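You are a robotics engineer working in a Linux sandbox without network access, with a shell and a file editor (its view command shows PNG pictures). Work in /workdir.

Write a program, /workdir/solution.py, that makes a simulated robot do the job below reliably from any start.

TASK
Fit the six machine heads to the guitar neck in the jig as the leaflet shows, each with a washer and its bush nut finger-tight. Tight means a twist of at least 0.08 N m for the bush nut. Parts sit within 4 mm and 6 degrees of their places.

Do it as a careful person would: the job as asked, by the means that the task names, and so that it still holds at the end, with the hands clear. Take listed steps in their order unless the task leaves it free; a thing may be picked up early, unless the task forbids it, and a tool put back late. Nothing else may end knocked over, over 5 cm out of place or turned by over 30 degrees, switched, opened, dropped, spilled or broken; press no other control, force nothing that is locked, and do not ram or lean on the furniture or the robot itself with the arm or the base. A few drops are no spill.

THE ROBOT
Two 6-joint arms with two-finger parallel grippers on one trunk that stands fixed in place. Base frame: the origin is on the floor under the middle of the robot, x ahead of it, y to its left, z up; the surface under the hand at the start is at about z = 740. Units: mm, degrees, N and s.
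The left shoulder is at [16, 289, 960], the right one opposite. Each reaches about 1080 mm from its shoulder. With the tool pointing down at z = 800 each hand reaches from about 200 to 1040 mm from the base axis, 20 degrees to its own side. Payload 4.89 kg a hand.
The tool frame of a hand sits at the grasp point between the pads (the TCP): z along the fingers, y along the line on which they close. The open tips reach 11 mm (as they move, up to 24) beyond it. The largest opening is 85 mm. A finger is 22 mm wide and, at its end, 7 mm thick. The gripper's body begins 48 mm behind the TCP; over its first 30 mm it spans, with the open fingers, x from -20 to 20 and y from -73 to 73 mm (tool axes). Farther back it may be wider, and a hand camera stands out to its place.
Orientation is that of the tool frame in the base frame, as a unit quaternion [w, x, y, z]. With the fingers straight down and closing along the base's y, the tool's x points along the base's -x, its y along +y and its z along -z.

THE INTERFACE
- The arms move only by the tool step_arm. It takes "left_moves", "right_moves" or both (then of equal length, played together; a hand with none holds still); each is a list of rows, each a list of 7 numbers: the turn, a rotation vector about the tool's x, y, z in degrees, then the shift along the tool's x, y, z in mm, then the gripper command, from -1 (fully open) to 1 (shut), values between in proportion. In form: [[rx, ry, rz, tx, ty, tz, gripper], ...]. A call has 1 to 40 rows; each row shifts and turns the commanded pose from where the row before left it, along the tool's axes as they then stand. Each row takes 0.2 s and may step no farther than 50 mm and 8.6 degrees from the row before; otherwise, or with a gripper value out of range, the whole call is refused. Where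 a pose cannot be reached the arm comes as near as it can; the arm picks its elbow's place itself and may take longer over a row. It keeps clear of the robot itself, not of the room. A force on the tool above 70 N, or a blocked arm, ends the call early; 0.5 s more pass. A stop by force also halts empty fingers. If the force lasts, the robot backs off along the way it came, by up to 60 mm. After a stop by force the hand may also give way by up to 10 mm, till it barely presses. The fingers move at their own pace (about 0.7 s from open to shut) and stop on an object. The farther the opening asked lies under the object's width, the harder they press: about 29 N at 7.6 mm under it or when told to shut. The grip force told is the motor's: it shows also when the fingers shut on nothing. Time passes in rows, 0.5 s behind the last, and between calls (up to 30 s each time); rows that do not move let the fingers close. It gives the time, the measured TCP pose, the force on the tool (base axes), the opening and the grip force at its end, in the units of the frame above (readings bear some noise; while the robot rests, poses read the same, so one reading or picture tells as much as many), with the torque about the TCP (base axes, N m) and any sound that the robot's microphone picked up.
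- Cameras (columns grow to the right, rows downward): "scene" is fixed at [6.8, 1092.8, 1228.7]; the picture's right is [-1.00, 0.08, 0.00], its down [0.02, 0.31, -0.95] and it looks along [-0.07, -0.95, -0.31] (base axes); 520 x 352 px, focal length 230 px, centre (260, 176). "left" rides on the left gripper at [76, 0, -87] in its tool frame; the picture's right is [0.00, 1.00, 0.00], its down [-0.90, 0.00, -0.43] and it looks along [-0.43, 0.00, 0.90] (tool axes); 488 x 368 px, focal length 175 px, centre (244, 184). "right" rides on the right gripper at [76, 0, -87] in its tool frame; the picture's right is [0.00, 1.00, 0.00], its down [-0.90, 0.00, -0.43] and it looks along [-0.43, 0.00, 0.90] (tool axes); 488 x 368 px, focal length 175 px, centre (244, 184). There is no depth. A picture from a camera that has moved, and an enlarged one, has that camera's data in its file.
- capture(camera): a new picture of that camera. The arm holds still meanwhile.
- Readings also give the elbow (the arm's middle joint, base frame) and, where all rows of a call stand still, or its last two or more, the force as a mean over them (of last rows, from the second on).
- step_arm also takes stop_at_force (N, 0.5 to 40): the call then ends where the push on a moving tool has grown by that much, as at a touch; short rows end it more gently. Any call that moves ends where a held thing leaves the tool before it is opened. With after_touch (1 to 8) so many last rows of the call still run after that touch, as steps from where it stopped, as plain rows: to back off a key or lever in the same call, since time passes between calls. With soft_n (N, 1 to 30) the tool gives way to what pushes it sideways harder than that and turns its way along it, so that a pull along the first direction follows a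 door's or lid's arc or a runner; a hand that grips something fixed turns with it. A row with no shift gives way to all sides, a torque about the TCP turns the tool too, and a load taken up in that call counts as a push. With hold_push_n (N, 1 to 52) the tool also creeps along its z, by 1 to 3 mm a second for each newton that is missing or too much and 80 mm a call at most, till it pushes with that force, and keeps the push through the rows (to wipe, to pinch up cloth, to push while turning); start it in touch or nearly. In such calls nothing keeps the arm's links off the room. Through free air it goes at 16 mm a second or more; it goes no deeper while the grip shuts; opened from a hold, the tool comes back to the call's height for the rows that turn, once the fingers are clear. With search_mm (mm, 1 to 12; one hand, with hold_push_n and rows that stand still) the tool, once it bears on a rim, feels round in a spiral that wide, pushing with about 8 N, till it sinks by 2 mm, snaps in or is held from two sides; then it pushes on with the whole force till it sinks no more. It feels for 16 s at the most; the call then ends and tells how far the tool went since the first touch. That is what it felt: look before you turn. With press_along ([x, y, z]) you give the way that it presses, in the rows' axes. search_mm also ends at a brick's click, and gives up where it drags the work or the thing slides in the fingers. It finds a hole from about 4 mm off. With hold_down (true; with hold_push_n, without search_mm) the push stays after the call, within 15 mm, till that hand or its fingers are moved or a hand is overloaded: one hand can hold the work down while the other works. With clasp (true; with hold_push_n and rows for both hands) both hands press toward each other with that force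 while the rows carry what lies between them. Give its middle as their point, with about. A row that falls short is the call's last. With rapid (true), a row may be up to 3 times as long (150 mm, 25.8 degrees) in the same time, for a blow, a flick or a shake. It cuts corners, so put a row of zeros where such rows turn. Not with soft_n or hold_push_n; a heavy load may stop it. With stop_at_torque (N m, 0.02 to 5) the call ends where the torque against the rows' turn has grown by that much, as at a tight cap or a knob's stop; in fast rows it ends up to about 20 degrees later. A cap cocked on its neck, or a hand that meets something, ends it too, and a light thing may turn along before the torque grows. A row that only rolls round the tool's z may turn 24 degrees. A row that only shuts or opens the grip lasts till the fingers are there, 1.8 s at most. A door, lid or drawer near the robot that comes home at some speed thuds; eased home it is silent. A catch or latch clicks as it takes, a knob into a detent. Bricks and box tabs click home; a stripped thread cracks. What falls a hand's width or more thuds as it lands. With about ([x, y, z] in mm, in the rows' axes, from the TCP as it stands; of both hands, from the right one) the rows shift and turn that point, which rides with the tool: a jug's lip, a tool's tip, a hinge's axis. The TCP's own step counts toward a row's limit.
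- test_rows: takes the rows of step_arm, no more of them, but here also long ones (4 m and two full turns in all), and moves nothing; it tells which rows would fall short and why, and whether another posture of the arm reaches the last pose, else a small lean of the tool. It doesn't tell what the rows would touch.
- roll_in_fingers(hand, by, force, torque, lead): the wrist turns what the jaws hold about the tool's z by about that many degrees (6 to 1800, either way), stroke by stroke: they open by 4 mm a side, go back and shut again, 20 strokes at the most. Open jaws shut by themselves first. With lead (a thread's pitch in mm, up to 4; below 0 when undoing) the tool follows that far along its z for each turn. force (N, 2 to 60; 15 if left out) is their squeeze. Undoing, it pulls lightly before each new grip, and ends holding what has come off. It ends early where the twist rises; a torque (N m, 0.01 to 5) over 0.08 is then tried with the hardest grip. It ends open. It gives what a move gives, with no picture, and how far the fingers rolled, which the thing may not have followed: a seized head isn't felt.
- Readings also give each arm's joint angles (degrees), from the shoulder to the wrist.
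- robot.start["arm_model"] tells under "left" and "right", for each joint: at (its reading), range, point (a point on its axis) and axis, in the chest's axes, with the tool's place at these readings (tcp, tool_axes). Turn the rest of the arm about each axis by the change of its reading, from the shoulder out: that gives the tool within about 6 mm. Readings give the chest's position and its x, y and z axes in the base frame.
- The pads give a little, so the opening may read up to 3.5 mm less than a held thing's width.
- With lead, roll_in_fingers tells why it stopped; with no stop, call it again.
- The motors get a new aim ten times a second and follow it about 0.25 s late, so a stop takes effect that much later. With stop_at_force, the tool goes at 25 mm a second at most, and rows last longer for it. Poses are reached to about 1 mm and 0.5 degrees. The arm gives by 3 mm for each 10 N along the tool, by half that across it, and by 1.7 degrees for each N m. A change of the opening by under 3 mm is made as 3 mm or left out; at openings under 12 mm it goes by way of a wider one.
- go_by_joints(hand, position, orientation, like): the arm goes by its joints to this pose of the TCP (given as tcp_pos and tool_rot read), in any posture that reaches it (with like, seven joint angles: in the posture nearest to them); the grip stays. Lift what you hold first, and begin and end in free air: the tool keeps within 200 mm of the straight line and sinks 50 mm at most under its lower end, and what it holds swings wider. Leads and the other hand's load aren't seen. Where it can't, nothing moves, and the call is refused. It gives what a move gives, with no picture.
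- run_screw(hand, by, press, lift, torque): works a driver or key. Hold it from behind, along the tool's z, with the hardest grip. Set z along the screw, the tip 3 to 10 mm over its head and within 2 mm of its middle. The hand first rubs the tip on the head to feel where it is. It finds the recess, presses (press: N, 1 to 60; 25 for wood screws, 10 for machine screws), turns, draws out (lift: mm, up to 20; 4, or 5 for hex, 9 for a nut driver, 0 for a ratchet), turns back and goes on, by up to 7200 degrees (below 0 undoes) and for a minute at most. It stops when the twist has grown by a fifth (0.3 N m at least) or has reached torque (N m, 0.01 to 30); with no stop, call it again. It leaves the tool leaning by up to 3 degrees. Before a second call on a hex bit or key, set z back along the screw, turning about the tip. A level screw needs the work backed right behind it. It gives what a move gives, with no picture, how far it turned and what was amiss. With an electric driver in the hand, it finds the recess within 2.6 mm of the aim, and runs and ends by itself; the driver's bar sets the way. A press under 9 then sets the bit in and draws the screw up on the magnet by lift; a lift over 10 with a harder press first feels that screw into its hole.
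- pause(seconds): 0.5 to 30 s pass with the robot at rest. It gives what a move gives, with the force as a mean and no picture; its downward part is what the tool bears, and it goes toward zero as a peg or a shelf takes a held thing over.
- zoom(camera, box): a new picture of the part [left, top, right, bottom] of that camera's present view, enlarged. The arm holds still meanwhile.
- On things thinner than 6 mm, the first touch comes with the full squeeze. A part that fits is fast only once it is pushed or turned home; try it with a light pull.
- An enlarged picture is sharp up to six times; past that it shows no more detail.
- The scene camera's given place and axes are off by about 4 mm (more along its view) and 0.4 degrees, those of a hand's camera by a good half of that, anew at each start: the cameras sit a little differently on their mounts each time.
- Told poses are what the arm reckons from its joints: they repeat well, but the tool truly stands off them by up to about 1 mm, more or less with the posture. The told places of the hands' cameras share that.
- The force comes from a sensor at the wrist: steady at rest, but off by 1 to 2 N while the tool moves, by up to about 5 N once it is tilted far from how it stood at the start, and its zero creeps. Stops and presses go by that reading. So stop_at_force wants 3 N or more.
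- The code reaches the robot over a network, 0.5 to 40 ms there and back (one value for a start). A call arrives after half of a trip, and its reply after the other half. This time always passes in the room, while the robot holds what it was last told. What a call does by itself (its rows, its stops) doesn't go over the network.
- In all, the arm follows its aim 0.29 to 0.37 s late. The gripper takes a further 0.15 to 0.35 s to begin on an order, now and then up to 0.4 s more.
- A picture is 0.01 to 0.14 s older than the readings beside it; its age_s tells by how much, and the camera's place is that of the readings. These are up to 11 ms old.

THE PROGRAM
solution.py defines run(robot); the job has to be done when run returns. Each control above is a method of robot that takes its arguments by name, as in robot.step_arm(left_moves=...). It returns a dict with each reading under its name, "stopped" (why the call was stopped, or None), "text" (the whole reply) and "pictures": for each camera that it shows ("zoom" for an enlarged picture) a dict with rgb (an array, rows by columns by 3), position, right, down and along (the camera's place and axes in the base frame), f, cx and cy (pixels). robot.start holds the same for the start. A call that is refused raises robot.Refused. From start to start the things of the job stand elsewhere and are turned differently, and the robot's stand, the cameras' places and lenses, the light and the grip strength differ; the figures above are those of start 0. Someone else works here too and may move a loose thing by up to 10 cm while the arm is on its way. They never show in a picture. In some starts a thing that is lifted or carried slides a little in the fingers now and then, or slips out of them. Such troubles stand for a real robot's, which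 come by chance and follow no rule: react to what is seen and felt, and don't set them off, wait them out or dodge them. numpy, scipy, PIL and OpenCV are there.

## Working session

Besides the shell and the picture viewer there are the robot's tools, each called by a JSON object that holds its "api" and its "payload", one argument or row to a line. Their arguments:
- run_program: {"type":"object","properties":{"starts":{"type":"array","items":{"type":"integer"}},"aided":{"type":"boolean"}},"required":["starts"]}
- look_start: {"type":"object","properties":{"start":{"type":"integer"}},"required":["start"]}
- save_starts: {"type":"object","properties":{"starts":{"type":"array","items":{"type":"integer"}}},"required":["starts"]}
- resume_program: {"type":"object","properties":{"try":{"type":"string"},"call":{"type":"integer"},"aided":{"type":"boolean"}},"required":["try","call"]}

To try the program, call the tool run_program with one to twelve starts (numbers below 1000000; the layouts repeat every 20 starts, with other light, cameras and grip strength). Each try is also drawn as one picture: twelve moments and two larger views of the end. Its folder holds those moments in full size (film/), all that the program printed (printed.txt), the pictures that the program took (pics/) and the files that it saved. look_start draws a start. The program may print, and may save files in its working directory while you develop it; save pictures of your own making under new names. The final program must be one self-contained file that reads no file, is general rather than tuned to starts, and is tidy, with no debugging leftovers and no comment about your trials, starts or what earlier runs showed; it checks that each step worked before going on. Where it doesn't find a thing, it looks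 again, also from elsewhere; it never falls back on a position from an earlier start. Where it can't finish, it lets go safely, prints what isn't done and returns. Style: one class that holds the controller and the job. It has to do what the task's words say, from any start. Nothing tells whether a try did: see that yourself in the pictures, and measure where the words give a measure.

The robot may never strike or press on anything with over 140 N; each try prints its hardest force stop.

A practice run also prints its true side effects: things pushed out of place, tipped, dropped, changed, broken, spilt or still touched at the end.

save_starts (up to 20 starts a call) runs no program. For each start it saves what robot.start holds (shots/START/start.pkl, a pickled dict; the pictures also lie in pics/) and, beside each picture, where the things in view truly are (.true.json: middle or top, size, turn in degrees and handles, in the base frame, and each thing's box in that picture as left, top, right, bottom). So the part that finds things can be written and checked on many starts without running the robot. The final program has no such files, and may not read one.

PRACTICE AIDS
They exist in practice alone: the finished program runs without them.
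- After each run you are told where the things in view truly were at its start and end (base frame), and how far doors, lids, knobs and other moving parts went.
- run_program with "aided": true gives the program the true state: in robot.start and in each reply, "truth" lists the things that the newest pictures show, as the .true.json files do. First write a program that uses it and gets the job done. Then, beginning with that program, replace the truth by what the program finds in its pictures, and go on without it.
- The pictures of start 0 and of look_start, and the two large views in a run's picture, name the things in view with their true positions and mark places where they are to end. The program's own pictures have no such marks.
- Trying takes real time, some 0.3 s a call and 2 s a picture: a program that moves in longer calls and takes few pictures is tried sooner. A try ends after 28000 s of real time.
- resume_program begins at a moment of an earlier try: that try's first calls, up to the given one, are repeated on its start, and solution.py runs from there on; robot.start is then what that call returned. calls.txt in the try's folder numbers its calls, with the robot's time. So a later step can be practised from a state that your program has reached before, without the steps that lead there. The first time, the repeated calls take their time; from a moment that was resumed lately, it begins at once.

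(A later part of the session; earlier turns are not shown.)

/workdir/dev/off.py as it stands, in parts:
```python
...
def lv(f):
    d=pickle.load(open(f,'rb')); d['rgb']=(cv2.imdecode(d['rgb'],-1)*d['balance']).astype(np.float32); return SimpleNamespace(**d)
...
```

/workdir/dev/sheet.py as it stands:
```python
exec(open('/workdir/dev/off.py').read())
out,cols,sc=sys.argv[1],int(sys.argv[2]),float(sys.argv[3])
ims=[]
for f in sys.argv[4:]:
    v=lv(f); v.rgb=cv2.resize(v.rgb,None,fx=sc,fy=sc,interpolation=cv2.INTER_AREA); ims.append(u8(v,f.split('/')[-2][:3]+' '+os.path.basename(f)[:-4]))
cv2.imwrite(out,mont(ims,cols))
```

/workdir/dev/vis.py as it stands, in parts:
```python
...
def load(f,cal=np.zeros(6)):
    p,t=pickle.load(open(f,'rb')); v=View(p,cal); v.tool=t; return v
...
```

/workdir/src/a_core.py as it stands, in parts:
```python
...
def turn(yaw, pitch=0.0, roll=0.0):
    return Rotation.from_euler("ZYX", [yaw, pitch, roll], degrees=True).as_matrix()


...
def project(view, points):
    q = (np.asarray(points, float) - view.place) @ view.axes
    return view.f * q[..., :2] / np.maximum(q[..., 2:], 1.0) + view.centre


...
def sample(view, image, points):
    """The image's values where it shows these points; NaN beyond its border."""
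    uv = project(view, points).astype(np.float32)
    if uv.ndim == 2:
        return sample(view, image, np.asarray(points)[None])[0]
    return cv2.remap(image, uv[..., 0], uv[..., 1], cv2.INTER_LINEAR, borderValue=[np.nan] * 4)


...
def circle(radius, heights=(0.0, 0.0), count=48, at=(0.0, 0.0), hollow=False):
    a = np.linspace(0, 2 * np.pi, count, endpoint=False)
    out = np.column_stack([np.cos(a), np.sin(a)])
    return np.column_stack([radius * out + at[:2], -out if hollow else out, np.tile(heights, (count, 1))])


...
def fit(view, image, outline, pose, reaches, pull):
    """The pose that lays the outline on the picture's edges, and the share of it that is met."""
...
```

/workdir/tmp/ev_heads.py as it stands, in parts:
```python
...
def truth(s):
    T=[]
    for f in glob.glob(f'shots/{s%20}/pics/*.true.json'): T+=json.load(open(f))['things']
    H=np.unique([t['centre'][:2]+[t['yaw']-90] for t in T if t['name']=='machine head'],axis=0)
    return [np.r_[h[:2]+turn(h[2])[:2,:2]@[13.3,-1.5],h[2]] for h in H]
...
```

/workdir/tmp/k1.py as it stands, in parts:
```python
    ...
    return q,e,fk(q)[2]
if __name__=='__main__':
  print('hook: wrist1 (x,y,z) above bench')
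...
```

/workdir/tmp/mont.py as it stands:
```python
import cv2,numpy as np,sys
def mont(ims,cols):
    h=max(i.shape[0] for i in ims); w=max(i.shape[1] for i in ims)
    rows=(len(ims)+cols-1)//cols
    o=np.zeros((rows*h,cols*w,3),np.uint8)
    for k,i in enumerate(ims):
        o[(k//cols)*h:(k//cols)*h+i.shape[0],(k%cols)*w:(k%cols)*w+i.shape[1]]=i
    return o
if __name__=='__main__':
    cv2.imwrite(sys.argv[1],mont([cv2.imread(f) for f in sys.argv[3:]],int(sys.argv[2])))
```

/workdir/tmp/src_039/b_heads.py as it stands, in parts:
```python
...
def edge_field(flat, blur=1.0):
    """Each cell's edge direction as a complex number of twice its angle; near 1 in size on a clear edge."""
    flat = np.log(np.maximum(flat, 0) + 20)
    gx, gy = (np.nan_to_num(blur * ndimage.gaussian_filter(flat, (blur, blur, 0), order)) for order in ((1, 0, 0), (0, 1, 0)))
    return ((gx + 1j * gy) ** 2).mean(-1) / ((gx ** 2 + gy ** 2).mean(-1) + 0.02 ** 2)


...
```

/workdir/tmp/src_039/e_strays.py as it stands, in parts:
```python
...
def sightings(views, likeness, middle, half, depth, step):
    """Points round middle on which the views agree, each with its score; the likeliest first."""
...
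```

```bash
cd /workdir && ls runs | tail -30 && cat runs/043_start14/log.txt | cut -c1-260 && cat runs/043_start14/printed.txt | tail -30
```

```text
020_start6
020_start7
021_start10
021_start11
021_start12
021_start13
021_start14
021_start8
022_start0
023_start0
024_start0
025_start0
026_start0
027_start0
028_start0
029_start0
030_start0
031_start0
032_start11
033_start14
034_start12
035_start8
036_start14
037_start14
038_start13
039_start13
040_start13
041_start13
042_start14
043_start14
[217.4 #124] posts [array([-0.15,  0.25]), array([-0.4, -0.2]), array([-0.35, -0.25]), array([-0.25, -0.3 ]), array([-0.2 , -0.15]), array([-0.05,  0.2 ])] [0.73 0.97 0.93 0.96 0.96 0.88]
[219.9 #126] rack [-117.47   -2.65   -4.     -3.93   -0.     -0.  ] 0.68
[219.9 #126] survey washer 6
[231.0 #134] DROP washer [-128.84 -100.31   52.  ]
[231.0 #134] MISHAP place_washer the held thing left the tool [-100.29  -89.8    52.1 ] 21.6
[235.9 #138] inspect 2 [ 2.4  -0.53] 0.25
[237.9 #140] inspect 5 [-2.1   2.25] 0.25
[239.8 #142] inspect 1 [ 1.5 -1.5] 0.22
[241.8 #144] inspect 4 [-2.32  2.1 ] 0.21
[243.8 #146] inspect 0 [ 2.32 -0.9 ] 0.22
[245.7 #148] inspect 3 [ 1.8 -1.2] 0.23
[248.1 #150] rack [-117.73   -2.59   -4.     -3.92   -0.     -0.  ] 0.7
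[254.9 #156] sighted [(0.46, array([-39.2, -48.1,   3.8])), (0.45, array([-58.9, -64.8,  12.8])), (0.44, array([-64.7, -36.6,   5.2])), (0.44, array([-58.9,   2.5,   8. ]))]
[263.5 #162] close 0.44 [-56.69 -62.63   6.  ]
[263.5 #162] close 0.36 [-46.87 -36.63   7.  ]
[263.5 #162] close 0.29 [-39.69 -47.62   5.  ]
[270.6 #168] close 0.51 [-56.64 -63.13   6.75]
[270.6 #168] close 0.37 [-38.45 -46.36   8.25]
[270.6 #168] close 0.19 [-71.99 -59.69  11.25]
[273.7 #170] inspect 2 [ 2.4 -0.6] 0.26
[275.7 #172] inspect 5 [-2.4  2.1] 0.24
[277.6 #174] inspect 1 [ 1.72 -1.12] 0.24
[279.6 #176] inspect 4 [-2.1   2.48] 0.23
[281.5 #178] inspect 0 [ 1.8  -1.42] 0.21
[283.5 #180] inspect 3 [ 2.1  -0.52] 0.23
[285.8 #182] rack [-117.67   -2.33   -4.     -3.92   -0.     -0.  ] 0.7
[285.8 #182] survey washer 5
[296.1 #189] DROP washer [-83.87 -57.23  52.2 ]
[296.1 #189] MISHAP place_washer the held thing left the tool [-56.44 -54.1   51.3 ] 22.1
[300.6 #193] inspect 2 [ 2.48 -0.67] 0.25
[302.5 #195] inspect 5 [-2.7   1.95] 0.23
[304.5 #197] inspect 1 [ 1.28 -2.18] 0.23
[306.4 #199] inspect 4 [-2.4  2.1] 0.26
[308.4 #201] inspect 0 [ 2.4 -0.3] 0.23
[310.3 #203] inspect 3 [-2.1  2.4] 0.23
[312.7 #205] rack [-118.17   -2.66   -4.     -4.16   -0.     -0.  ] 0.7
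[319.6 #211] sighted [(0.97, array([-93.3, -59. ,  -2.5])), (0.46, array([-26.9,  -0.5,  26.5])), (0.44, array([-45.3,  54.6,   8.8])), (0.44, array([-58.3, -64.1,  12.8]))]
[328.3 #217] close 0.94 [-93.19 -59.02  -3.  ]
[328.3 #217] STRAY washer [-93.19 -59.02  -3.  ] 8.0
[344.9 #226] rack [-122.     -2.59   -4.     -5.33   -0.     -0.  ] 0.7
[351.8 #232] sighted [(0.92, array([-98.1, -59.6,  -2.5])), (0.51, array([-58.4, -64.6,  12.8])), (0.45, array([-39.5, -48.5,   5. ])), (0.44, array([-38.7,  -7.5,   2.2]))]
[360.1 #238] close 0.95 [-98.34 -59.52  -3.25]
[360.1 #238] STRAY washer [-98.34 -59.52  -3.25] 8.0
[362.5 #240] flat [-98.14 -59.62  -2.8 ] [ 0.2 -0.1  0. ] 0.99
[364.2 #242] flat [-98.34 -59.62  -2.8 ] [ 0.  -0.1  0. ] 0.99
[364.2 #242] slide 5.34 [-3.2   3.84  0.  ] [ 13.   -15.59  -0.  ] 129.82
[380.8 #253] flat [-100.67  -54.86   -2.8 ] [0.4 1.5 0. ] 0.99
[380.8 #253] slide 8.08 [ 8.54 -0.77 -0.  ] [-20.22   1.83   0.  ] -5.18
[395.7 #265] flat [-99.4  -54.51  -2.8 ] [-6.  1.  0.] 0.36
[397.8 #267] rack [-122.15   -2.27   -4.     -5.37   -0.     -0.  ] 0.7
[404.4 #273] sighted [(0.96, array([-100.8,  -54.7,   -2.5])), (0.48, array([-58.9, -64.8,  12.8])), (0.47, array([-38.6, -51. ,   2.2])), (0.46, array([-64.7, -38.2,   4. ]))]
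[412.8 #279] close 0.97 [-100.35  -54.6    -2.5 ]
[412.8 #279] STRAY washer [-100.35  -54.6    -2.5 ] 8.0
[415.2 #281] flat [-100.55  -54.9    -2.8 ] [-0.2 -0.3  0. ] 0.99
[416.9 #283] flat [-100.55  -54.8    -2.8 ] [-0.2 -0.2  0. ] 0.99
[416.9 #283] slide 6.97 [ 7.44 -0.68 -0.  ] [-20.22   1.85   0.  ] -5.23
[435.2 #298] flat [-92.83 -55.58  -2.8 ] [ 1.4 -0.2  0. ] 0.99
[435.2 #298] slide 0.02 [-7.68  9.22  0.  ] [ 12.99 -15.6   -0.  ] 129.77
[453.2 #310] flat [-101.75  -46.94   -2.8 ] [-2.4  0.8  0. ] 0.99
[453.2 #310] slide 8.43 [ 8.89 -0.81 -0.  ] [-20.22   1.85   0.  ] -5.23
[472.4 #326] flat [-92.6  -47.83  -2.8 ] [ 1.6 -0.2  0. ] 0.99
[472.4 #326] slide 0.22 [-7.97  0.73  0.  ] [16.43 -1.5  -0.  ] 264.77
[480.4 #329] touch [-0.33  0.11 -3.3 ]
[480.4 #329] MISHAP place_washer the ground is not at the height expected [-76.49 -49.22  -7.3 ] 0.0
[486.9 #333] inspect 2 [ 0.9 -2.4] 0.22
[488.9 #335] inspect 5 [-2.17  0.97] 0.22
[490.8 #337] inspect 1 [-2.4  -0.38] 0.26
[492.8 #339] inspect 4 [-2.02 -0.9 ] 0.24
[494.8 #341] inspect 0 [1.72 2.4 ] 0.21
[496.7 #343] inspect 3 [-0.82 -2.4 ] 0.24
[499.0 #345] rack [-118.58   -3.17   -4.     -3.67   -0.     -0.  ] 0.73
[505.6 #351] sighted [(0.55, array([-38.7,  -4.1,   2.2])), (0.52, array([-38.7,  38.6,   2.2])), (0.49, array([-57.1, -62.2,   6.5])), (0.49, array([-38.9, -47.8,   3. ]))]
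[514.1 #357] close 0.42 [-39.17  -4.92   3.5 ]
[514.1 #357] close 0.41 [-43.39   5.95   7.75]
[520.9 #363] close 0.38 [-39.19  38.37   3.5 ]
[520.9 #363] close 0.36 [-43.1   48.72   6.75]
[520.9 #363] close 0.08 [-58.45  58.35   1.75]
[528.2 #369] close 0.52 [-56.67 -62.85   6.  ]
[528.2 #369] close 0.43 [-39.11 -47.54   3.  ]
[528.2 #369] close 0.23 [-66.98 -43.94   1.  ]
[531.0 #371] inspect 2 [-2.1  -1.27] 0.23
[532.9 #373] inspect 5 [-2.1  1.5] 0.24
[534.9 #375] inspect 1 [-2.33 -0.38] 0.28
[536.8 #377] inspect 4 [-2.18 -0.75] 0.25
[538.7 #379] inspect 0 [-2.25 -0.45] 0.23
[540.7 #381] inspect 3 [-1.8   2.33] 0.23
[543.1 #383] rack [-118.71   -3.13   -4.     -3.66   -0.     -0.  ] 0.73
[543.1 #383] survey washer 4
[543.1 #383] ENDED plan done
[231.0 #134] DROP washer [-128.84 -100.31   52.  ]
[231.0 #134] MISHAP place_washer the held thing left the tool [-100.29  -89.8    52.1 ] 21.6
[296.1 #189] DROP washer [-83.87 -57.23  52.2 ]
[296.1 #189] MISHAP place_washer the held thing left the tool [-56.44 -54.1   51.3 ] 22.1
[328.3 #217] STRAY washer [-93.19 -59.02  -3.  ] 8.0
[360.1 #238] STRAY washer [-98.34 -59.52  -3.25] 8.0
[412.8 #279] STRAY washer [-100.35  -54.6    -2.5 ] 8.0
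[480.4 #329] MISHAP place_washer the ground is not at the height expected [-76.49 -49.22  -7.3 ] 0.0
[543.1 #383] ENDED plan done
```

```bash
cd /workdir && ls runs/043_start14 | tr '\n' ' ' | cut -c1-3000; python3 dev/sheet.py tmp/s1.png 3 1 runs/043_start14/v298* runs/043_start14/v310* runs/043_start14/v326* runs/043_start14/v333* runs/043_start14/v345* runs/043_start14/v347* runs/043_start14/v349* runs/043_start14/v351* runs/043_start14/v383*
```

```text
calls.txt film film.png log.txt pics printed.txt solution.py v124_survey_posts.pkl v126_survey_rack.pkl v128_pick_ring.pkl v138_inspect.pkl v140_inspect.pkl v142_inspect.pkl v144_inspect.pkl v146_inspect.pkl v148_inspect.pkl v150_survey_rack.pkl v152_sight.pkl v154_sight.pkl v156_sight.pkl v158_sight.pkl v160_sight.pkl v162_sight.pkl v164_sight.pkl v166_sight.pkl v168_sight.pkl v170_inspect.pkl v172_inspect.pkl v174_inspect.pkl v176_inspect.pkl v178_inspect.pkl v180_inspect.pkl v182_survey_rack.pkl v184_pick_ring.pkl v193_inspect.pkl v195_inspect.pkl v197_inspect.pkl v199_inspect.pkl v201_inspect.pkl v203_inspect.pkl v205_survey_rack.pkl v207_sight.pkl v209_sight.pkl v211_sight.pkl v213_sight.pkl v215_sight.pkl v217_sight.pkl v226_survey_rack.pkl v228_sight.pkl v230_sight.pkl v232_sight.pkl v234_sight.pkl v236_sight.pkl v238_sight.pkl v240_see_flat.pkl v242_see_flat.pkl v253_see_flat.pkl v265_see_flat.pkl v267_survey_rack.pkl v269_sight.pkl v271_sight.pkl v273_sight.pkl v275_sight.pkl v277_sight.pkl v279_sight.pkl v281_see_flat.pkl v283_see_flat.pkl v298_see_flat.pkl v310_see_flat.pkl v326_see_flat.pkl v333_inspect.pkl v335_inspect.pkl v337_inspect.pkl v339_inspect.pkl v341_inspect.pkl v343_inspect.pkl v345_survey_rack.pkl v347_sight.pkl v349_sight.pkl v351_sight.pkl v353_sight.pkl v355_sight.pkl v357_sight.pkl v359_sight.pkl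 v361_sight.pkl v363_sight.pkl v365_sight.pkl v367_sight.pkl v369_sight.pkl v371_inspect.pkl v373_inspect.pkl v375_inspect.pkl v377_inspect.pkl v379_inspect.pkl v381_inspect.pkl v383_survey_rack.pkl 
```

View /workdir/tmp/s1.png

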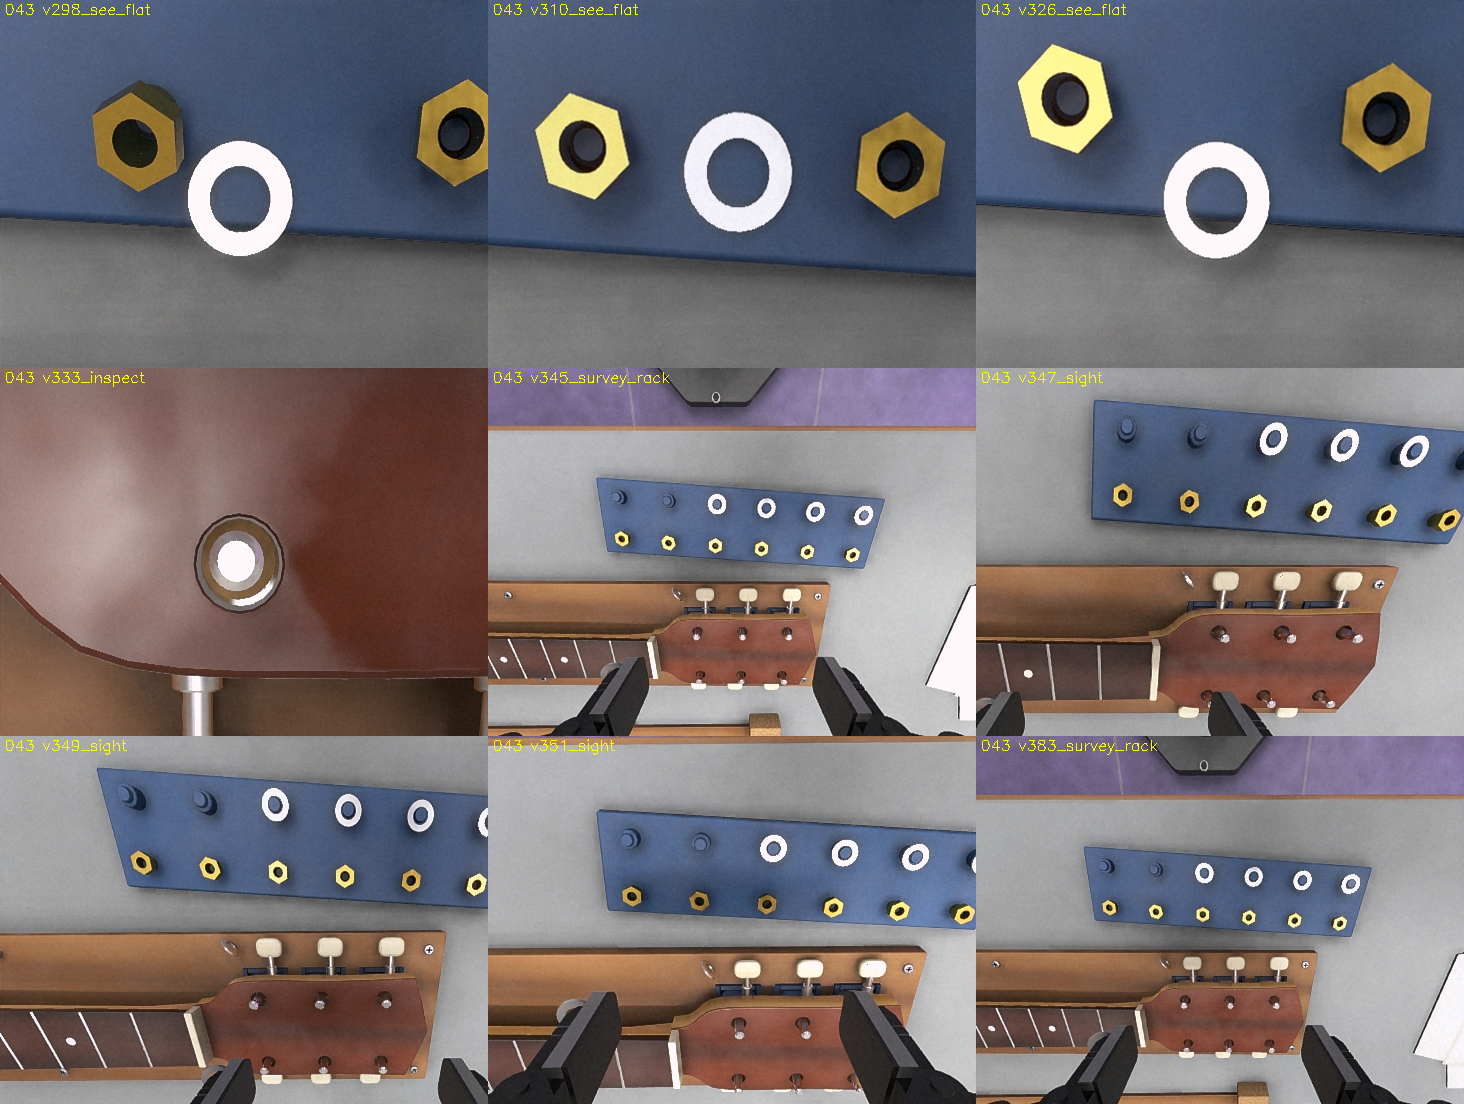

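```bash
cd /workdir && for r in 032_start11 033_start14 034_start12 035_start8 036_start14 042_start14; do echo == $r; grep -E "DROP|STRAY|TRUTH|close" runs/$r/log.txt | cut -c1-150 | head -24; ls runs/$r | grep -c sight; done; ls tmp | tr '\n' ' ' | cut -c1-1500
```

```text
== 032_start11
[255.5 #152] DROP washer [-28.32  -5.38  51.97]
[265.2 #159] DROP washer [-140.43  -74.7    52.19]
[275.7 #166] DROP washer [-60.21 -41.09  52.  ]
[287.1 #175] DROP washer [-115.86   11.81   51.61]
[297.9 #182] DROP washer [-39.57   5.56  51.99]
[309.4 #190] DROP washer [-77.56  21.9   52.25]
[323.5 #199] DROP bush nut [-77.67 -73.83  52.27]
[345.5 #214] DROP bush nut [-98.68 -43.35  51.64]
[356.6 #221] DROP bush nut [-84.35  10.57  51.86]
[367.9 #228] DROP bush nut [-50.98  13.05  52.13]
[381.1 #236] DROP bush nut [-32.93 -30.56  51.97]
0
== 033_start14
0
== 034_start12
0
== 035_start8
0
== 036_start14
[233.3 #134] DROP washer [ 3.25 23.54 52.11]
[256.7 #152] close 0.98 [-8.16  0.34 26.75]
[256.7 #152] STRAY washer [-8.16  0.34 26.75] 36.8
[370.1 #241] close 0.93 [-34.49  22.74  26.  ]
[370.1 #241] STRAY washer [-34.49  22.74  26.  ] 36.8
[415.3 #277] close 0.99 [-33.16  25.39  26.5 ]
[415.3 #277] STRAY washer [-33.16  25.39  26.5 ] 36.8
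[470.5 #321] close 0.98 [-34.52  26.31  26.25]
[470.5 #321] STRAY washer [-34.52  26.31  26.25] 36.8
[549.5 #384] close 0.88 [-26.28  28.66  26.  ]
[549.5 #384] STRAY washer [-26.28  28.66  26.  ] 36.8
[615.8 #438] close 0.99 [-34.36  28.18  26.25]
[615.8 #438] STRAY washer [-34.36  28.18  26.25] 36.8
[663.7 #475] close 0.98 [-31.57  28.72  26.5 ]
[663.7 #475] STRAY washer [-31.57  28.72  26.5 ] 36.8
42
== 042_start14
0
a.png a.py b.png c.png ev_heads.py g1.py g2.py k1.py m0.png m1.png m2.png m3.png main.py mont.py p1.py pk.py r1.py r2.py r3.py s.png s1.png s1.py s2.png s2.py scenes.png src_020 src_035 src_039 t1.py t10.py t2.py t3.py t4.py t5.py t6.py t7.py t8.py t9.py tri.py 
```

```bash
cd /workdir && ls runs/032_start11 | tr '\n' ' ' | cut -c1-1500; echo; ls runs/033_start14 | tr '\n' ' '| cut -c1-1500; echo; cat tmp/s2.py | head -50; cat runs/033_start14/printed.txt | tail -20; ls dev; cat dev/d2.py 2>/dev/null
```

```text
calls.txt film film.png log.txt pics printed.txt solution.py v129_shots.pkl v131_shots.pkl v133_shots.pkl v135_shots.pkl v137_shots.pkl v139_shots.pkl v141_shots.pkl v143_survey_rings.pkl v145_pick_ring.pkl v154_pick_ring.pkl v161_pick_ring.pkl v168_pick_ring.pkl v177_pick_ring.pkl v184_pick_ring.pkl v192_survey_rings.pkl v194_pick_ring.pkl v201_pick_ring.pkl v209_pick_ring.pkl v216_pick_ring.pkl v223_pick_ring.pkl v230_pick_ring.pkl v238_shots.pkl v240_shots.pkl v242_shots.pkl v244_shots.pkl v246_shots.pkl v248_shots.pkl v250_shots.pkl v252_run.pkl 

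calls.txt film film.png log.txt pics printed.txt solution.py truth.pkl v124_survey_rings.pkl v126_pick_ring.pkl v133_pick_ring.pkl v141_pick_ring.pkl v148_pick_ring.pkl v155_pick_ring.pkl v162_survey_rings.pkl v164_pick_ring.pkl v171_pick_ring.pkl v178_pick_ring.pkl v185_pick_ring.pkl v192_pick_ring.pkl v199_wide.pkl v202_wide.pkl v205_wide.pkl v208_close.pkl v210_close.pkl v212_close.pkl v214_close.pkl v216_close.pkl v218_close.pkl v220_close.pkl v222_close.pkl v224_close.pkl v226_close.pkl v228_close.pkl v230_close.pkl v232_close.pkl v234_close.pkl v236_close.pkl v238_close.pkl v240_close.pkl v242_close.pkl v244_close.pkl v246_close.pkl v248_close.pkl v250_close.pkl v252_close.pkl v254_close.pkl v256_close.pkl v258_close.pkl v260_close.pkl 

exec(open('/workdir/dev/off.py').read())
import time
ims=[]
for r,rr in (('runs/033_start14','runs/021_start14'),('runs/034_start12','runs/021_start12')):
    v=lv(sorted(glob.glob(rr+'/v*survey_rings.pkl'))[0]); j=v.jig
    t=time.time(); rack,score=rack_in(v,placed(j,(-125,-10,-4))); print(rack-j,score,time.time()-t)
    g=ground_map(j,rack,placed(rack,PEGS[3:]))
    im=cv2.applyColorMap((g.height.clip(-5,55)*4+20).astype(np.uint8),cv2.COLORMAP_VIRIDIS); im=cv2.resize(im,None,fx=2,fy=2,interpolation=0)
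    P=lambda p: tuple(int(a) for a in ((p[:2]-g.cells[0,0])*2+1)[::-1])
    for L in LEVELS:
        for b in brinks(g,L): cv2.circle(im,P(b),0,(255,255,255),-1)
    rng=np.random.default_rng(0)
    for L,n in zip(LEVELS,(5,9,5,5)):
        room=ndimage.distance_transform_edt(g.height<=L)
        ok=(g.height==L)&(room>8)&(np.abs(g.cells[...,1]-j[1])<90)&(g.cells[...,0]-j[0]>-150)&(g.cells[...,0]-j[0]<(40 if L else 100))&(ndimage.distance_transform_edt(g.height>=L)>2)
        br=brinks(g,L)
        for p in g.cells[ok][rng.choice(ok.sum(),n)]:
            cv2.circle(im,P(p),15,(0,0,255),1); t=time.time()
            for k in range(12):
                if np.linalg.norm(br[:,:2]-p,axis=1).min()<2.5: break
                o=next_slide(g,L,p)
                if o is None: k=-1; cv2.circle(im,P(p),5,(255,0,255),-1); break
                cv2.arrowedLine(im,P(p),P(p+o[0][:2]),(0,128,255),1,tipLength=0.1); p=p+o[0][:2]
            print(L,k,round(time.time()-t,1),end=' | ')
    print(); ims.append(im[:720,200:1200])
cv2.imwrite('tmp/s.png',mont(ims,1))
[333.0 #206] AT washer [-126.89  103.35    5.1 ] 0 -94.0
[339.3 #212] AT washer [-72.89  50.35 -10.9 ] 0 -162.0
[346.3 #218] AT washer [-76.89  23.35  -3.9 ] 90 10.0
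[353.0 #224] AT washer [-75.89  18.35 -10.9 ] 180 104.0
[359.8 #230] AT washer [-16.89 -48.65  26.1 ] 0 -96.0
[366.9 #236] AT washer [-61.89 -56.65   1.1 ] 0 -93.0
[373.5 #242] AT bush nut [-92.89 101.35   1.1 ] 0 -94.0
[379.9 #248] AT bush nut [-74.89  60.35  -6.9 ] 172 -77.0
[386.8 #254] AT bush nut [-90.89  15.35   1.1 ] 0 -86.0
d1.py
d2.py
d3.py
drop.py
e1.py
e2.py
e3.py
e4.py
full.py
hook.py
lib.py
m1.py
m2.py
m3.py
m4.py
m5.py
m6.py
m7.py
m7a.py
m8.py
m9.py
off.py
p1.py
p2.py
p3.py
p4.py
plib.py
sheet.py
truth.py
vis.py
w1.py
w2.py
w3.py
w4.py
w5.py
wlib.py

def things(j):
    out = j.robot.capture(camera=j.arm.name)
    t = out.get('truth') or []
    return t.get('things', []) if isinstance(t, dict) else t

def drop_on_way(j, top, share, pace=15, wide=7, over=None):
    """Carries the held part toward top and opens the fingers at that share of the level leg."""
    over = over or j.clear
    here = j.tool()[0]
    j.move((np.r_[here[:2], over], j.yaw()), pace=pace, rest=0)
    a, b = j.tool()[0], np.r_[top[:2], over]
    n = int(np.ceil(np.linalg.norm(b - a) / pace))
    k = int(round(share * n))
    rows = j.rows_through([(a + (b - a) * i / n, j.tool()[1]) for i in range(1, min(n, k + 2) + 1)])
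    g0 = 1 - 2 * j.arm.opening / OPENING
    j.arm.opening = float(j.reading('gripper_width') + wide); g1 = 1 - 2 * j.arm.opening / OPENING
    moves = [[*map(float, r), g1 if i >= k - 2 else g0] for i, r in enumerate(rows)] + [[0] * 6 + [g1]] * 2
    j.reply = j.robot.step_arm(**{j.arm.name + '_moves': moves})
    return a + (b - a) * k / n

def wide(j, seen):
    j.arm.opening = OPENING
    spot = placed(j.jig, (-80, 0, 0))
    for dx, dy in ((20, -70), (20, 70), (-60, 0)):
        j.hover(spot + [dx, dy, 0], j.clear + 40, 0, 0)
        j.look(spot, 330)
        for x in things(j):
            if x['name'] in ('washer', 'bush nut'): seen[(x['name'], *np.round(np.array(x['centre']) / 3))] = x

def close(j, p):
    for dx, dy in ((15, -80), (15, 80), (-70, 0)):
        j.hover(p + [dx, dy, 0], j.clear, 0, 0)
        j.look(p, 45)

def run(robot):
    j = Dev(robot, STATE)
    j.use(j.left)
    rng = np.random.default_rng(SEED)
    for kind in (WASHER, NUT):
        stock = []
        for i, share in enumerate(rng.permutation(5)):
            try:
                j.pick_ring(kind, stock)
                at = drop_on_way(j, j.post(i + 1), (share + rng.random()) / 5, pace=PACE)
                NOTE('drop', kind.name, at - j.jig[:3])
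            except Mishap as m:
                NOTE('OOPS', m); j.let_go()
    seen = {}
    wide(j, seen)
    out = []
    for x in seen.values():
        p = np.array(x['centre'])
        NOTE('AT', x['name'], p - j.jig[:3], x['tilt'], x['yaw'])
        out.append((x, j.calls))
        close(j, p)
    pickle.dump(out, open('truth.pkl', 'wb'))
```

```bash
cd /workdir && cat > tmp/w3d.py <<'EOF'
exec(open('/workdir/dev/off.py').read())
import time

def washer_pose(views, guess):
    """The middle and the normal of a washer near guess that best follow the edges in all views, and how well."""
    fields = [edge_field(view.rgb, max(1.0, 0.4 * view.f / np.linalg.norm(guess - view.place))) for view in views]
    fields = [np.dstack([field.real, field.imag]).astype(np.float32) for field in fields]
    rims = np.vstack([circle(7.5, count=32), circle(4.35, count=20, hollow=True)])

    def search(middle, axes, step, count):
        places = middle + step * (np.moveaxis(np.indices((2 * count + 1,) * 3), 0, -1).reshape(-1, 3) - count)
        out, along = rims[:, 2:4] @ axes[:, :2].T, rims[:, 3:1:-1] * [-1, 1] @ axes[:, :2].T
        score = 0
        for view, field in zip(views, fields):
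            sight = view.place - middle
            points = rims[:, :2] @ axes[:, :2].T - 0.6 * np.outer(np.sign(out @ sight * (axes[:, 2] @ sight)), axes[:, 2])
            run = project(view, middle + points + 0.1 * along) - project(view, middle + points)
            angle = 2 * np.arctan2(run[:, 0], run[:, 1])
            score -= (np.nan_to_num(sample(view, field, places[:, None] + points)) * np.column_stack([np.cos(angle), np.sin(angle)])).sum(-1).mean(-1)
        return score.max() / len(views), places[score.argmax()], axes

    ways = [turn(yaw, tilt) for tilt in range(0, 91, 15) for yaw in np.arange(0, 360, 15 / max(np.sin(np.radians(tilt)), 0.04))]
    best = max((search(guess, axes, 0.7, 3) for axes in ways), key=lambda fit: fit[0])
    for _ in range(2):
        best = max((search(best[1], best[2] @ turn(0, a, b), 0.3, 1) for a in (-4, 0, 4) for b in (-4, 0, 4)), key=lambda fit: fit[0])
    return best[0], best[1], best[2][:, 2]

if __name__=='__main__':
  for r in ('033_start14','034_start12','035_start8'):
    T=pickle.load(open(f'runs/{r}/truth.pkl','rb'))
    for x,c in T:
        if x['name']!='washer': continue
        vs=[lv(f) for f in sorted(glob.glob(f'runs/{r}/v*_close.pkl')) if c<int(os.path.basename(f)[1:4])<=c+6]
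        p=np.array(x['centre']); j=vs[0].jig
        for s,g in sightings(vs,washer_likeness,p+[1,1,0],(20,20),6,0.33)[:2]:
            t=time.time(); s2,m,n=washer_pose(vs,g)
            print(r,(p-j[:3]).round(1),x['tilt'],'|',round(s,2),(g-p).round(1),'|',round(s2,2),(m-p).round(1),round(np.degrees(np.arccos(abs(n[2])))),round(time.time()-t,1))
  for cs,p in (((158,160,162),(-57,-63,6)),((164,166,168),(-57,-63,6)),((353,355,357),(-39,-4,2)),((359,361,363),(-39,38,2)),((365,367,369),(-57,-63,6))):
    vs=[lv(f'runs/043_start14/v{c}_sight.pkl') for c in cs]; j=vs[0].jig
    for s,g in sightings(vs,washer_likeness,j[:3]+p,(20,20),6,0.33)[:3]:
        s2,m,n=washer_pose(vs,g)
        print(cs,round(s,2),(g-j[:3]).round(1),'|',round(s2,2),(m-j[:3]).round(1),n.round(2))
  for cs in ((152,154,156),(347,349,351)):
    vs=[lv(f'runs/043_start14/v{c}_sight.pkl') for c in cs]; j=vs[0].jig
    for s,g in sightings(vs,washer_likeness,j[:3]+(-90,-50,8),(80,110),24,0.57)[:16]:
        s2,m,n=washer_pose(vs,g)
        print(cs,round(s,2),(g-j[:3]).round(1),'|',round(s2,2),(m-j[:3]).round(1),n.round(2))
EOF
python3 tmp/w3d.py
```

```text
033_start14 [-126.9  103.3    5.1] 0 | 0.97 [-0.5  0.3  0.2] | 0.96 [-0.5  0.3  0.2] 4 0.7
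033_start14 [-126.9  103.3    5.1] 0 | 0.22 [-19.    6.7   0. ] | 0.34 [-16.9   4.6  -2.7] 71 0.7
033_start14 [-72.9  50.3 -10.9] 0 | 0.83 [ 0.1 -0.5  0. ] | 0.85 [ 0.1 -0.5  0.3] 0 0.7
033_start14 [-72.9  50.3 -10.9] 0 | 0.51 [-2.5  9.5  5.8] | 0.49 [-2.5 11.6  7.9] 11 0.7
033_start14 [-76.9  23.3  -3.9] 90 | 0.66 [ 1.  -5.2 -6. ] | 0.73 [ 1.  -4.9 -6.8] 6 0.7
033_start14 [-76.9  23.3  -3.9] 90 | 0.49 [-14.4  -8.2   5.8] | 0.5 [-14.   -7.2   6.8] 26 0.7
033_start14 [-75.9  18.3 -10.9] 180 | 0.69 [ 0.1  0.  -0.2] | 0.75 [0.1 0.  0. ] 6 0.7
033_start14 [-75.9  18.3 -10.9] 180 | 0.38 [-9.1 -2.9 -2.8] | 0.62 [-9.9 -4.  -2.9] 83 0.7
033_start14 [-16.9 -48.7  26.1] 0 | 0.93 [0.2 0.3 0.2] | 0.9 [ 0.5  0.3 -0. ] 4 0.7
033_start14 [-16.9 -48.7  26.1] 0 | 0.34 [-12.1  -6.4  -5.5] | 0.3 [-11.4  -5.   -5.9] 60 0.7
033_start14 [-61.9 -56.7   1.1] 0 | 0.98 [-0.2 -0.2  0. ] | 0.96 [-0.2 -0.2  0. ] 0 0.7
033_start14 [-61.9 -56.7   1.1] 0 | 0.33 [18.6 18.3  1.8] | 0.32 [17.6 19.3  3.1] 75 0.7
034_start12 [-133.3   92.1    5. ] 0 | 0.98 [ 0.1 -0.2  0. ] | 0.97 [0.1 0.1 0. ] 0 0.7
034_start12 [-133.3   92.1    5. ] 0 | 0.2 [-18.4  12.4   3. ] | 0.32 [-18.3  10.6   0.6] 71 0.7
034_start12 [-74.3  46.1 -11. ] 0 | 0.97 [-0.2  0.1  0. ] | 0.97 [-0.2  0.1  0.3] 0 0.5
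034_start12 [-74.3  46.1 -11. ] 0 | 0.38 [-18.8 -13.3  -0.5] | 0.59 [-18.8 -15.4  -3.2] 79 0.6
034_start12 [-97.3 -30.9  -7. ] 42 | 0.68 [ 5.3 -0.2 -4.2] | 0.74 [ 5.3 -0.2 -4.2] 4 0.5
034_start12 [-97.3 -30.9  -7. ] 42 | 0.32 [ 0.2 19.5  0.8] | 0.61 [-1.2 19.1  1.6] 86 0.5
034_start12 [-92.3 -30.9 -11. ] 180 | 0.66 [ 0.1 -0.2  0. ] | 0.76 [ 0.1 -0.2  0. ] 4 0.5
034_start12 [-92.3 -30.9 -11. ] 180 | 0.31 [-10.4 -16.2   0.2] | 0.57 [-11.7 -18.    0.7] 82 0.5
034_start12 [-75.3 -97.9 -11. ] 180 | 0.97 [ 0.1 -0.2  0. ] | 0.97 [ 0.1 -0.2 -0.3] 0 0.6
034_start12 [ -4.3 -30.9  26. ] 0 | 0.98 [0.2 0.2 0.5] | 0.98 [0.5 0.2 0.5] 0 0.5
034_start12 [ -4.3 -30.9  26. ] 0 | 0.39 [  0.4 -16.8   2.2] | 0.42 [  0.7 -15.4  -0.4] 79 0.5
035_start8 [-126.5   80.1    4.1] 0 | 0.98 [0.5 0.2 0.8] | 0.98 [0.5 0.2 0.8] 0 0.5
035_start8 [-126.5   80.1    4.1] 0 | 0.21 [-19.    2.8   0. ] | 0.37 [-16.3   1.3  -2.4] 71 0.6
035_start8 [-74.5 -27.9 -11.9] 0 | 0.91 [ 0.2 -0.3  0.5] | 0.9 [ 0.2 -0.3  0.5] 0 0.7
035_start8 [-74.5 -27.9 -11.9] 0 | 0.48 [-9.4 -9.   4.5] | 0.48 [-8.7 -9.   6.2] 30 0.7
035_start8 [-121.5    7.1   -3.9] 180 | 0.98 [ 0.6 -0.2  1.2] | 0.98 [ 0.6 -0.2  0.8] 0 0.7
035_start8 [-121.5    7.1   -3.9] 180 | 0.38 [-16.2 -10.3   5.8] | 0.41 [-16.2 -10.3   5.3] 12 0.7
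035_start8 [-104.5  -24.9   -3.9] 0 | 0.98 [ 0.5 -0.2  0.8] | 0.98 [ 0.5 -0.2  0.8] 0 0.7
035_start8 [-104.5  -24.9   -3.9] 0 | 0.35 [-0.5 17.2  0.5] | 0.25 [ 0.2 16.9 -0.2] 26 0.7
035_start8 [ -8.5 -50.9  25.1] 0 | 0.98 [ 0.2 -0.3  1. ] | 0.97 [ 0.2 -0.3  1. ] 0 0.7
035_start8 [ -8.5 -50.9  25.1] 0 | 0.25 [-14.    9.4  -1. ] | 0.22 [-16.1   9.4  -0.7] 30 0.7
035_start8 [ -94.5 -138.9  -11.9] 0 | 0.94 [ 0.2 -0.2  0.8] | 0.93 [-0.1 -0.2  0.8] 0 0.5
035_start8 [ -94.5 -138.9  -11.9] 0 | 0.32 [-18.4  -4.1   2.8] | 0.57 [-17.   -4.1   0.6] 79 0.6
(158, 160, 162) 0.45 [-56.4 -62.6   4. ] | 0.52 [-56.  -63.3   5. ] [-0.66  0.75  0.  ]
(158, 160, 162) 0.4 [-37.3 -47.1   0.2] | 0.68 [-38.7 -46.4   2.9] [-1.  0.  0.]
(158, 160, 162) 0.14 [-67.7 -70.8   3.5] | 0.3 [-69.8 -72.9   4.9] [0.97 0.   0.26]
(164, 166, 168) 0.51 [-56.5 -62.3   5.5] | 0.57 [-56.2 -63.3   6.3] [-0.66  0.75  0.  ]
(164, 166, 168) 0.28 [-37.  -43.9   5.2] | 0.65 [-37.3 -44.9   4.2] [0.99 0.07 0.12]
(164, 166, 168) 0.25 [-66.9 -46.1   0. ] | 0.61 [-64.5 -44.3  -2.7] [1. 0. 0.]
(353, 355, 357) 0.42 [-43.4   6.    7.5] | 0.42 [-44.1   8.1   7.1] [ 0.07 -1.   -0.07]
(353, 355, 357) 0.41 [-39.1  -4.9   3.2] | 0.69 [-37.   -4.6   1.4] [-1.  0.  0.]
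(359, 361, 363) 0.38 [-39.3  38.1   3.5] | 0.69 [-37.9  40.2   4.9] [-1.  0.  0.]
(359, 361, 363) 0.35 [-46.3  48.7   6.8] | 0.37 [-44.9  50.8   7.9] [0. 1. 0.]
(359, 361, 363) 0.3 [-38.9  31.2   3. ] | 0.64 [-37.5  33.9   1.2] [-1.   -0.07  0.  ]
(365, 367, 369) 0.52 [-56.5 -62.9   6. ] | 0.65 [-56.8 -62.9   7.8] [-0.6  0.8  0. ]
(365, 367, 369) 0.42 [-39.4 -47.8   3. ] | 0.65 [-38.3 -47.7   2.6] [0.95 0.02 0.32]
(152, 154, 156) 0.98 [-133.4   19.5    5. ] | 0.97 [-133.1   19.5    5.3] [0. 0. 1.]
(152, 154, 156) 0.98 [-138.7  -64.4    4.8] | 0.98 [-138.7  -64.4    5.5] [0. 0. 1.]
(152, 154, 156) 0.98 [-136.3  -22.6    5.5] | 0.98 [-136.   -22.6    5.5] [0. 0. 1.]
(152, 154, 156) 0.8 [-107.5 -108.6    3. ] | 0.79 [-107.1 -108.3    3.6] [0.32 0.07 0.94]
(152, 154, 156) 0.79 [-102.2  -24.6    3.8] | 0.78 [-101.8  -24.6    2.8] [ 0.28 -0.34  0.9 ]
(152, 154, 156) 0.78 [-99.9  16.7   5.5] | 0.71 [-99.2  18.1   3.8] [-0.21  0.11  0.97]
(152, 154, 156) 0.78 [-105.1  -66.6    3.5] | 0.77 [-105.1  -66.3    3.5] [-0.37 -0.07  0.92]
(152, 154, 156) 0.59 [-97.   58.3   6.5] | 0.69 [-96.6  59.4   4.8] [-0.15  0.14  0.98]
(152, 154, 156) 0.49 [-142.  -105.9    1. ] | 0.45 [-141.3 -105.2    2.7] [ 0.22 -0.19  0.96]
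(152, 154, 156) 0.48 [-42.6  32.4  12.2] | 0.76 [-40.2  33.7  11.7] [0.95 0.02 0.32]
(152, 154, 156) 0.47 [-26.4 -42.5  25.8] | 0.44 [-25.7 -42.5  28.1] [-0.19 -0.68  0.71]
(152, 154, 156) 0.46 [-59.4 -64.9  12.8] | 0.41 [-60.1 -65.3  13.9] [ 0.57 -0.78  0.26]
(152, 154, 156) 0.45 [-96.5  66.4 -11. ] | 0.51 [-96.1  67.4 -13.4] [0.1  0.16 0.98]
(152, 154, 156) 0.45 [-58.9  45.2   8. ] | 0.52 [-58.9  47.9   7. ] [-0.14 -0.5   0.86]
(152, 154, 156) 0.45 [-39.4 -48.    4.5] | 0.73 [-36.7 -47.3   3.9] [0.95 0.02 0.32]
(152, 154, 156) 0.44 [-39.4  39.4   2.2] | 0.8 [-37.   40.1   2. ] [0.95 0.02 0.32]
(347, 349, 351) 0.98 [-136.5  -22.8    5.2] | 0.97 [-136.8  -22.8    5.2] [0. 0. 1.]
(347, 349, 351) 0.98 [-134.1   19.     4.8] | 0.97 [-133.8   19.     5.3] [ 0.   -0.07  1.  ]
(347, 349, 351) 0.8 [-100.    16.7    3.8] | 0.75 [-99.7  16.7   3. ] [ 0.28 -0.34  0.9 ]
(347, 349, 351) 0.78 [-104.7  -67.2    4. ] | 0.77 [-104.4  -67.5    3.4] [0.39 0.06 0.92]
(347, 349, 351) 0.78 [-108.2 -108.9    3.8] | 0.76 [-108.5 -108.9    4. ] [-0.45  0.1   0.89]
(347, 349, 351) 0.77 [-103.   -25.2    3.8] | 0.75 [-102.3  -25.2    3.5] [ 0.37 -0.15  0.92]
(347, 349, 351) 0.59 [-97.7  59.4   5. ] | 0.74 [-97.7  59.    2.3] [ 0.32 -0.63  0.71]
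(347, 349, 351) 0.56 [-131.5   59.2    6.5] | 0.97 [-131.1   60.6    5.5] [0. 0. 1.]
(347, 349, 351) 0.53 [-39.3  -4.7   3.5] | 0.71 [-41.4  -6.8   3.9] [0.97 0.   0.26]
(347, 349, 351) 0.53 [-39.2  38.4   3. ] | 0.75 [-36.5  38.8   1.3] [0.95 0.02 0.32]
(347, 349, 351) 0.5 [-39.1 -47.7   3.2] | 0.71 [-41.5 -49.1   4.6] [0.97 0.02 0.26]
(347, 349, 351) 0.48 [-57.1 -62.1   6. ] | 0.49 [-57.5 -62.1   8.1] [-0.66  0.73  0.19]
(347, 349, 351) 0.48 [-141.7 -106.7    1.5] | 0.46 [-142.  -106.7    2.6] [0.31 0.63 0.71]
(347, 349, 351) 0.46 [-139.5  -65.     2. ] | 0.45 [-139.8  -65.3    2. ] [0.5  0.   0.87]
(347, 349, 351) 0.45 [-28.5  -4.3 -12.2] | 0.77 [-30.2  -6.7 -12.4] [0.95 0.   0.33]
(347, 349, 351) 0.44 [-58.3  44.6   8. ] | 0.45 [-59.   46.    9.1] [-0.6  -0.38  0.71]
```

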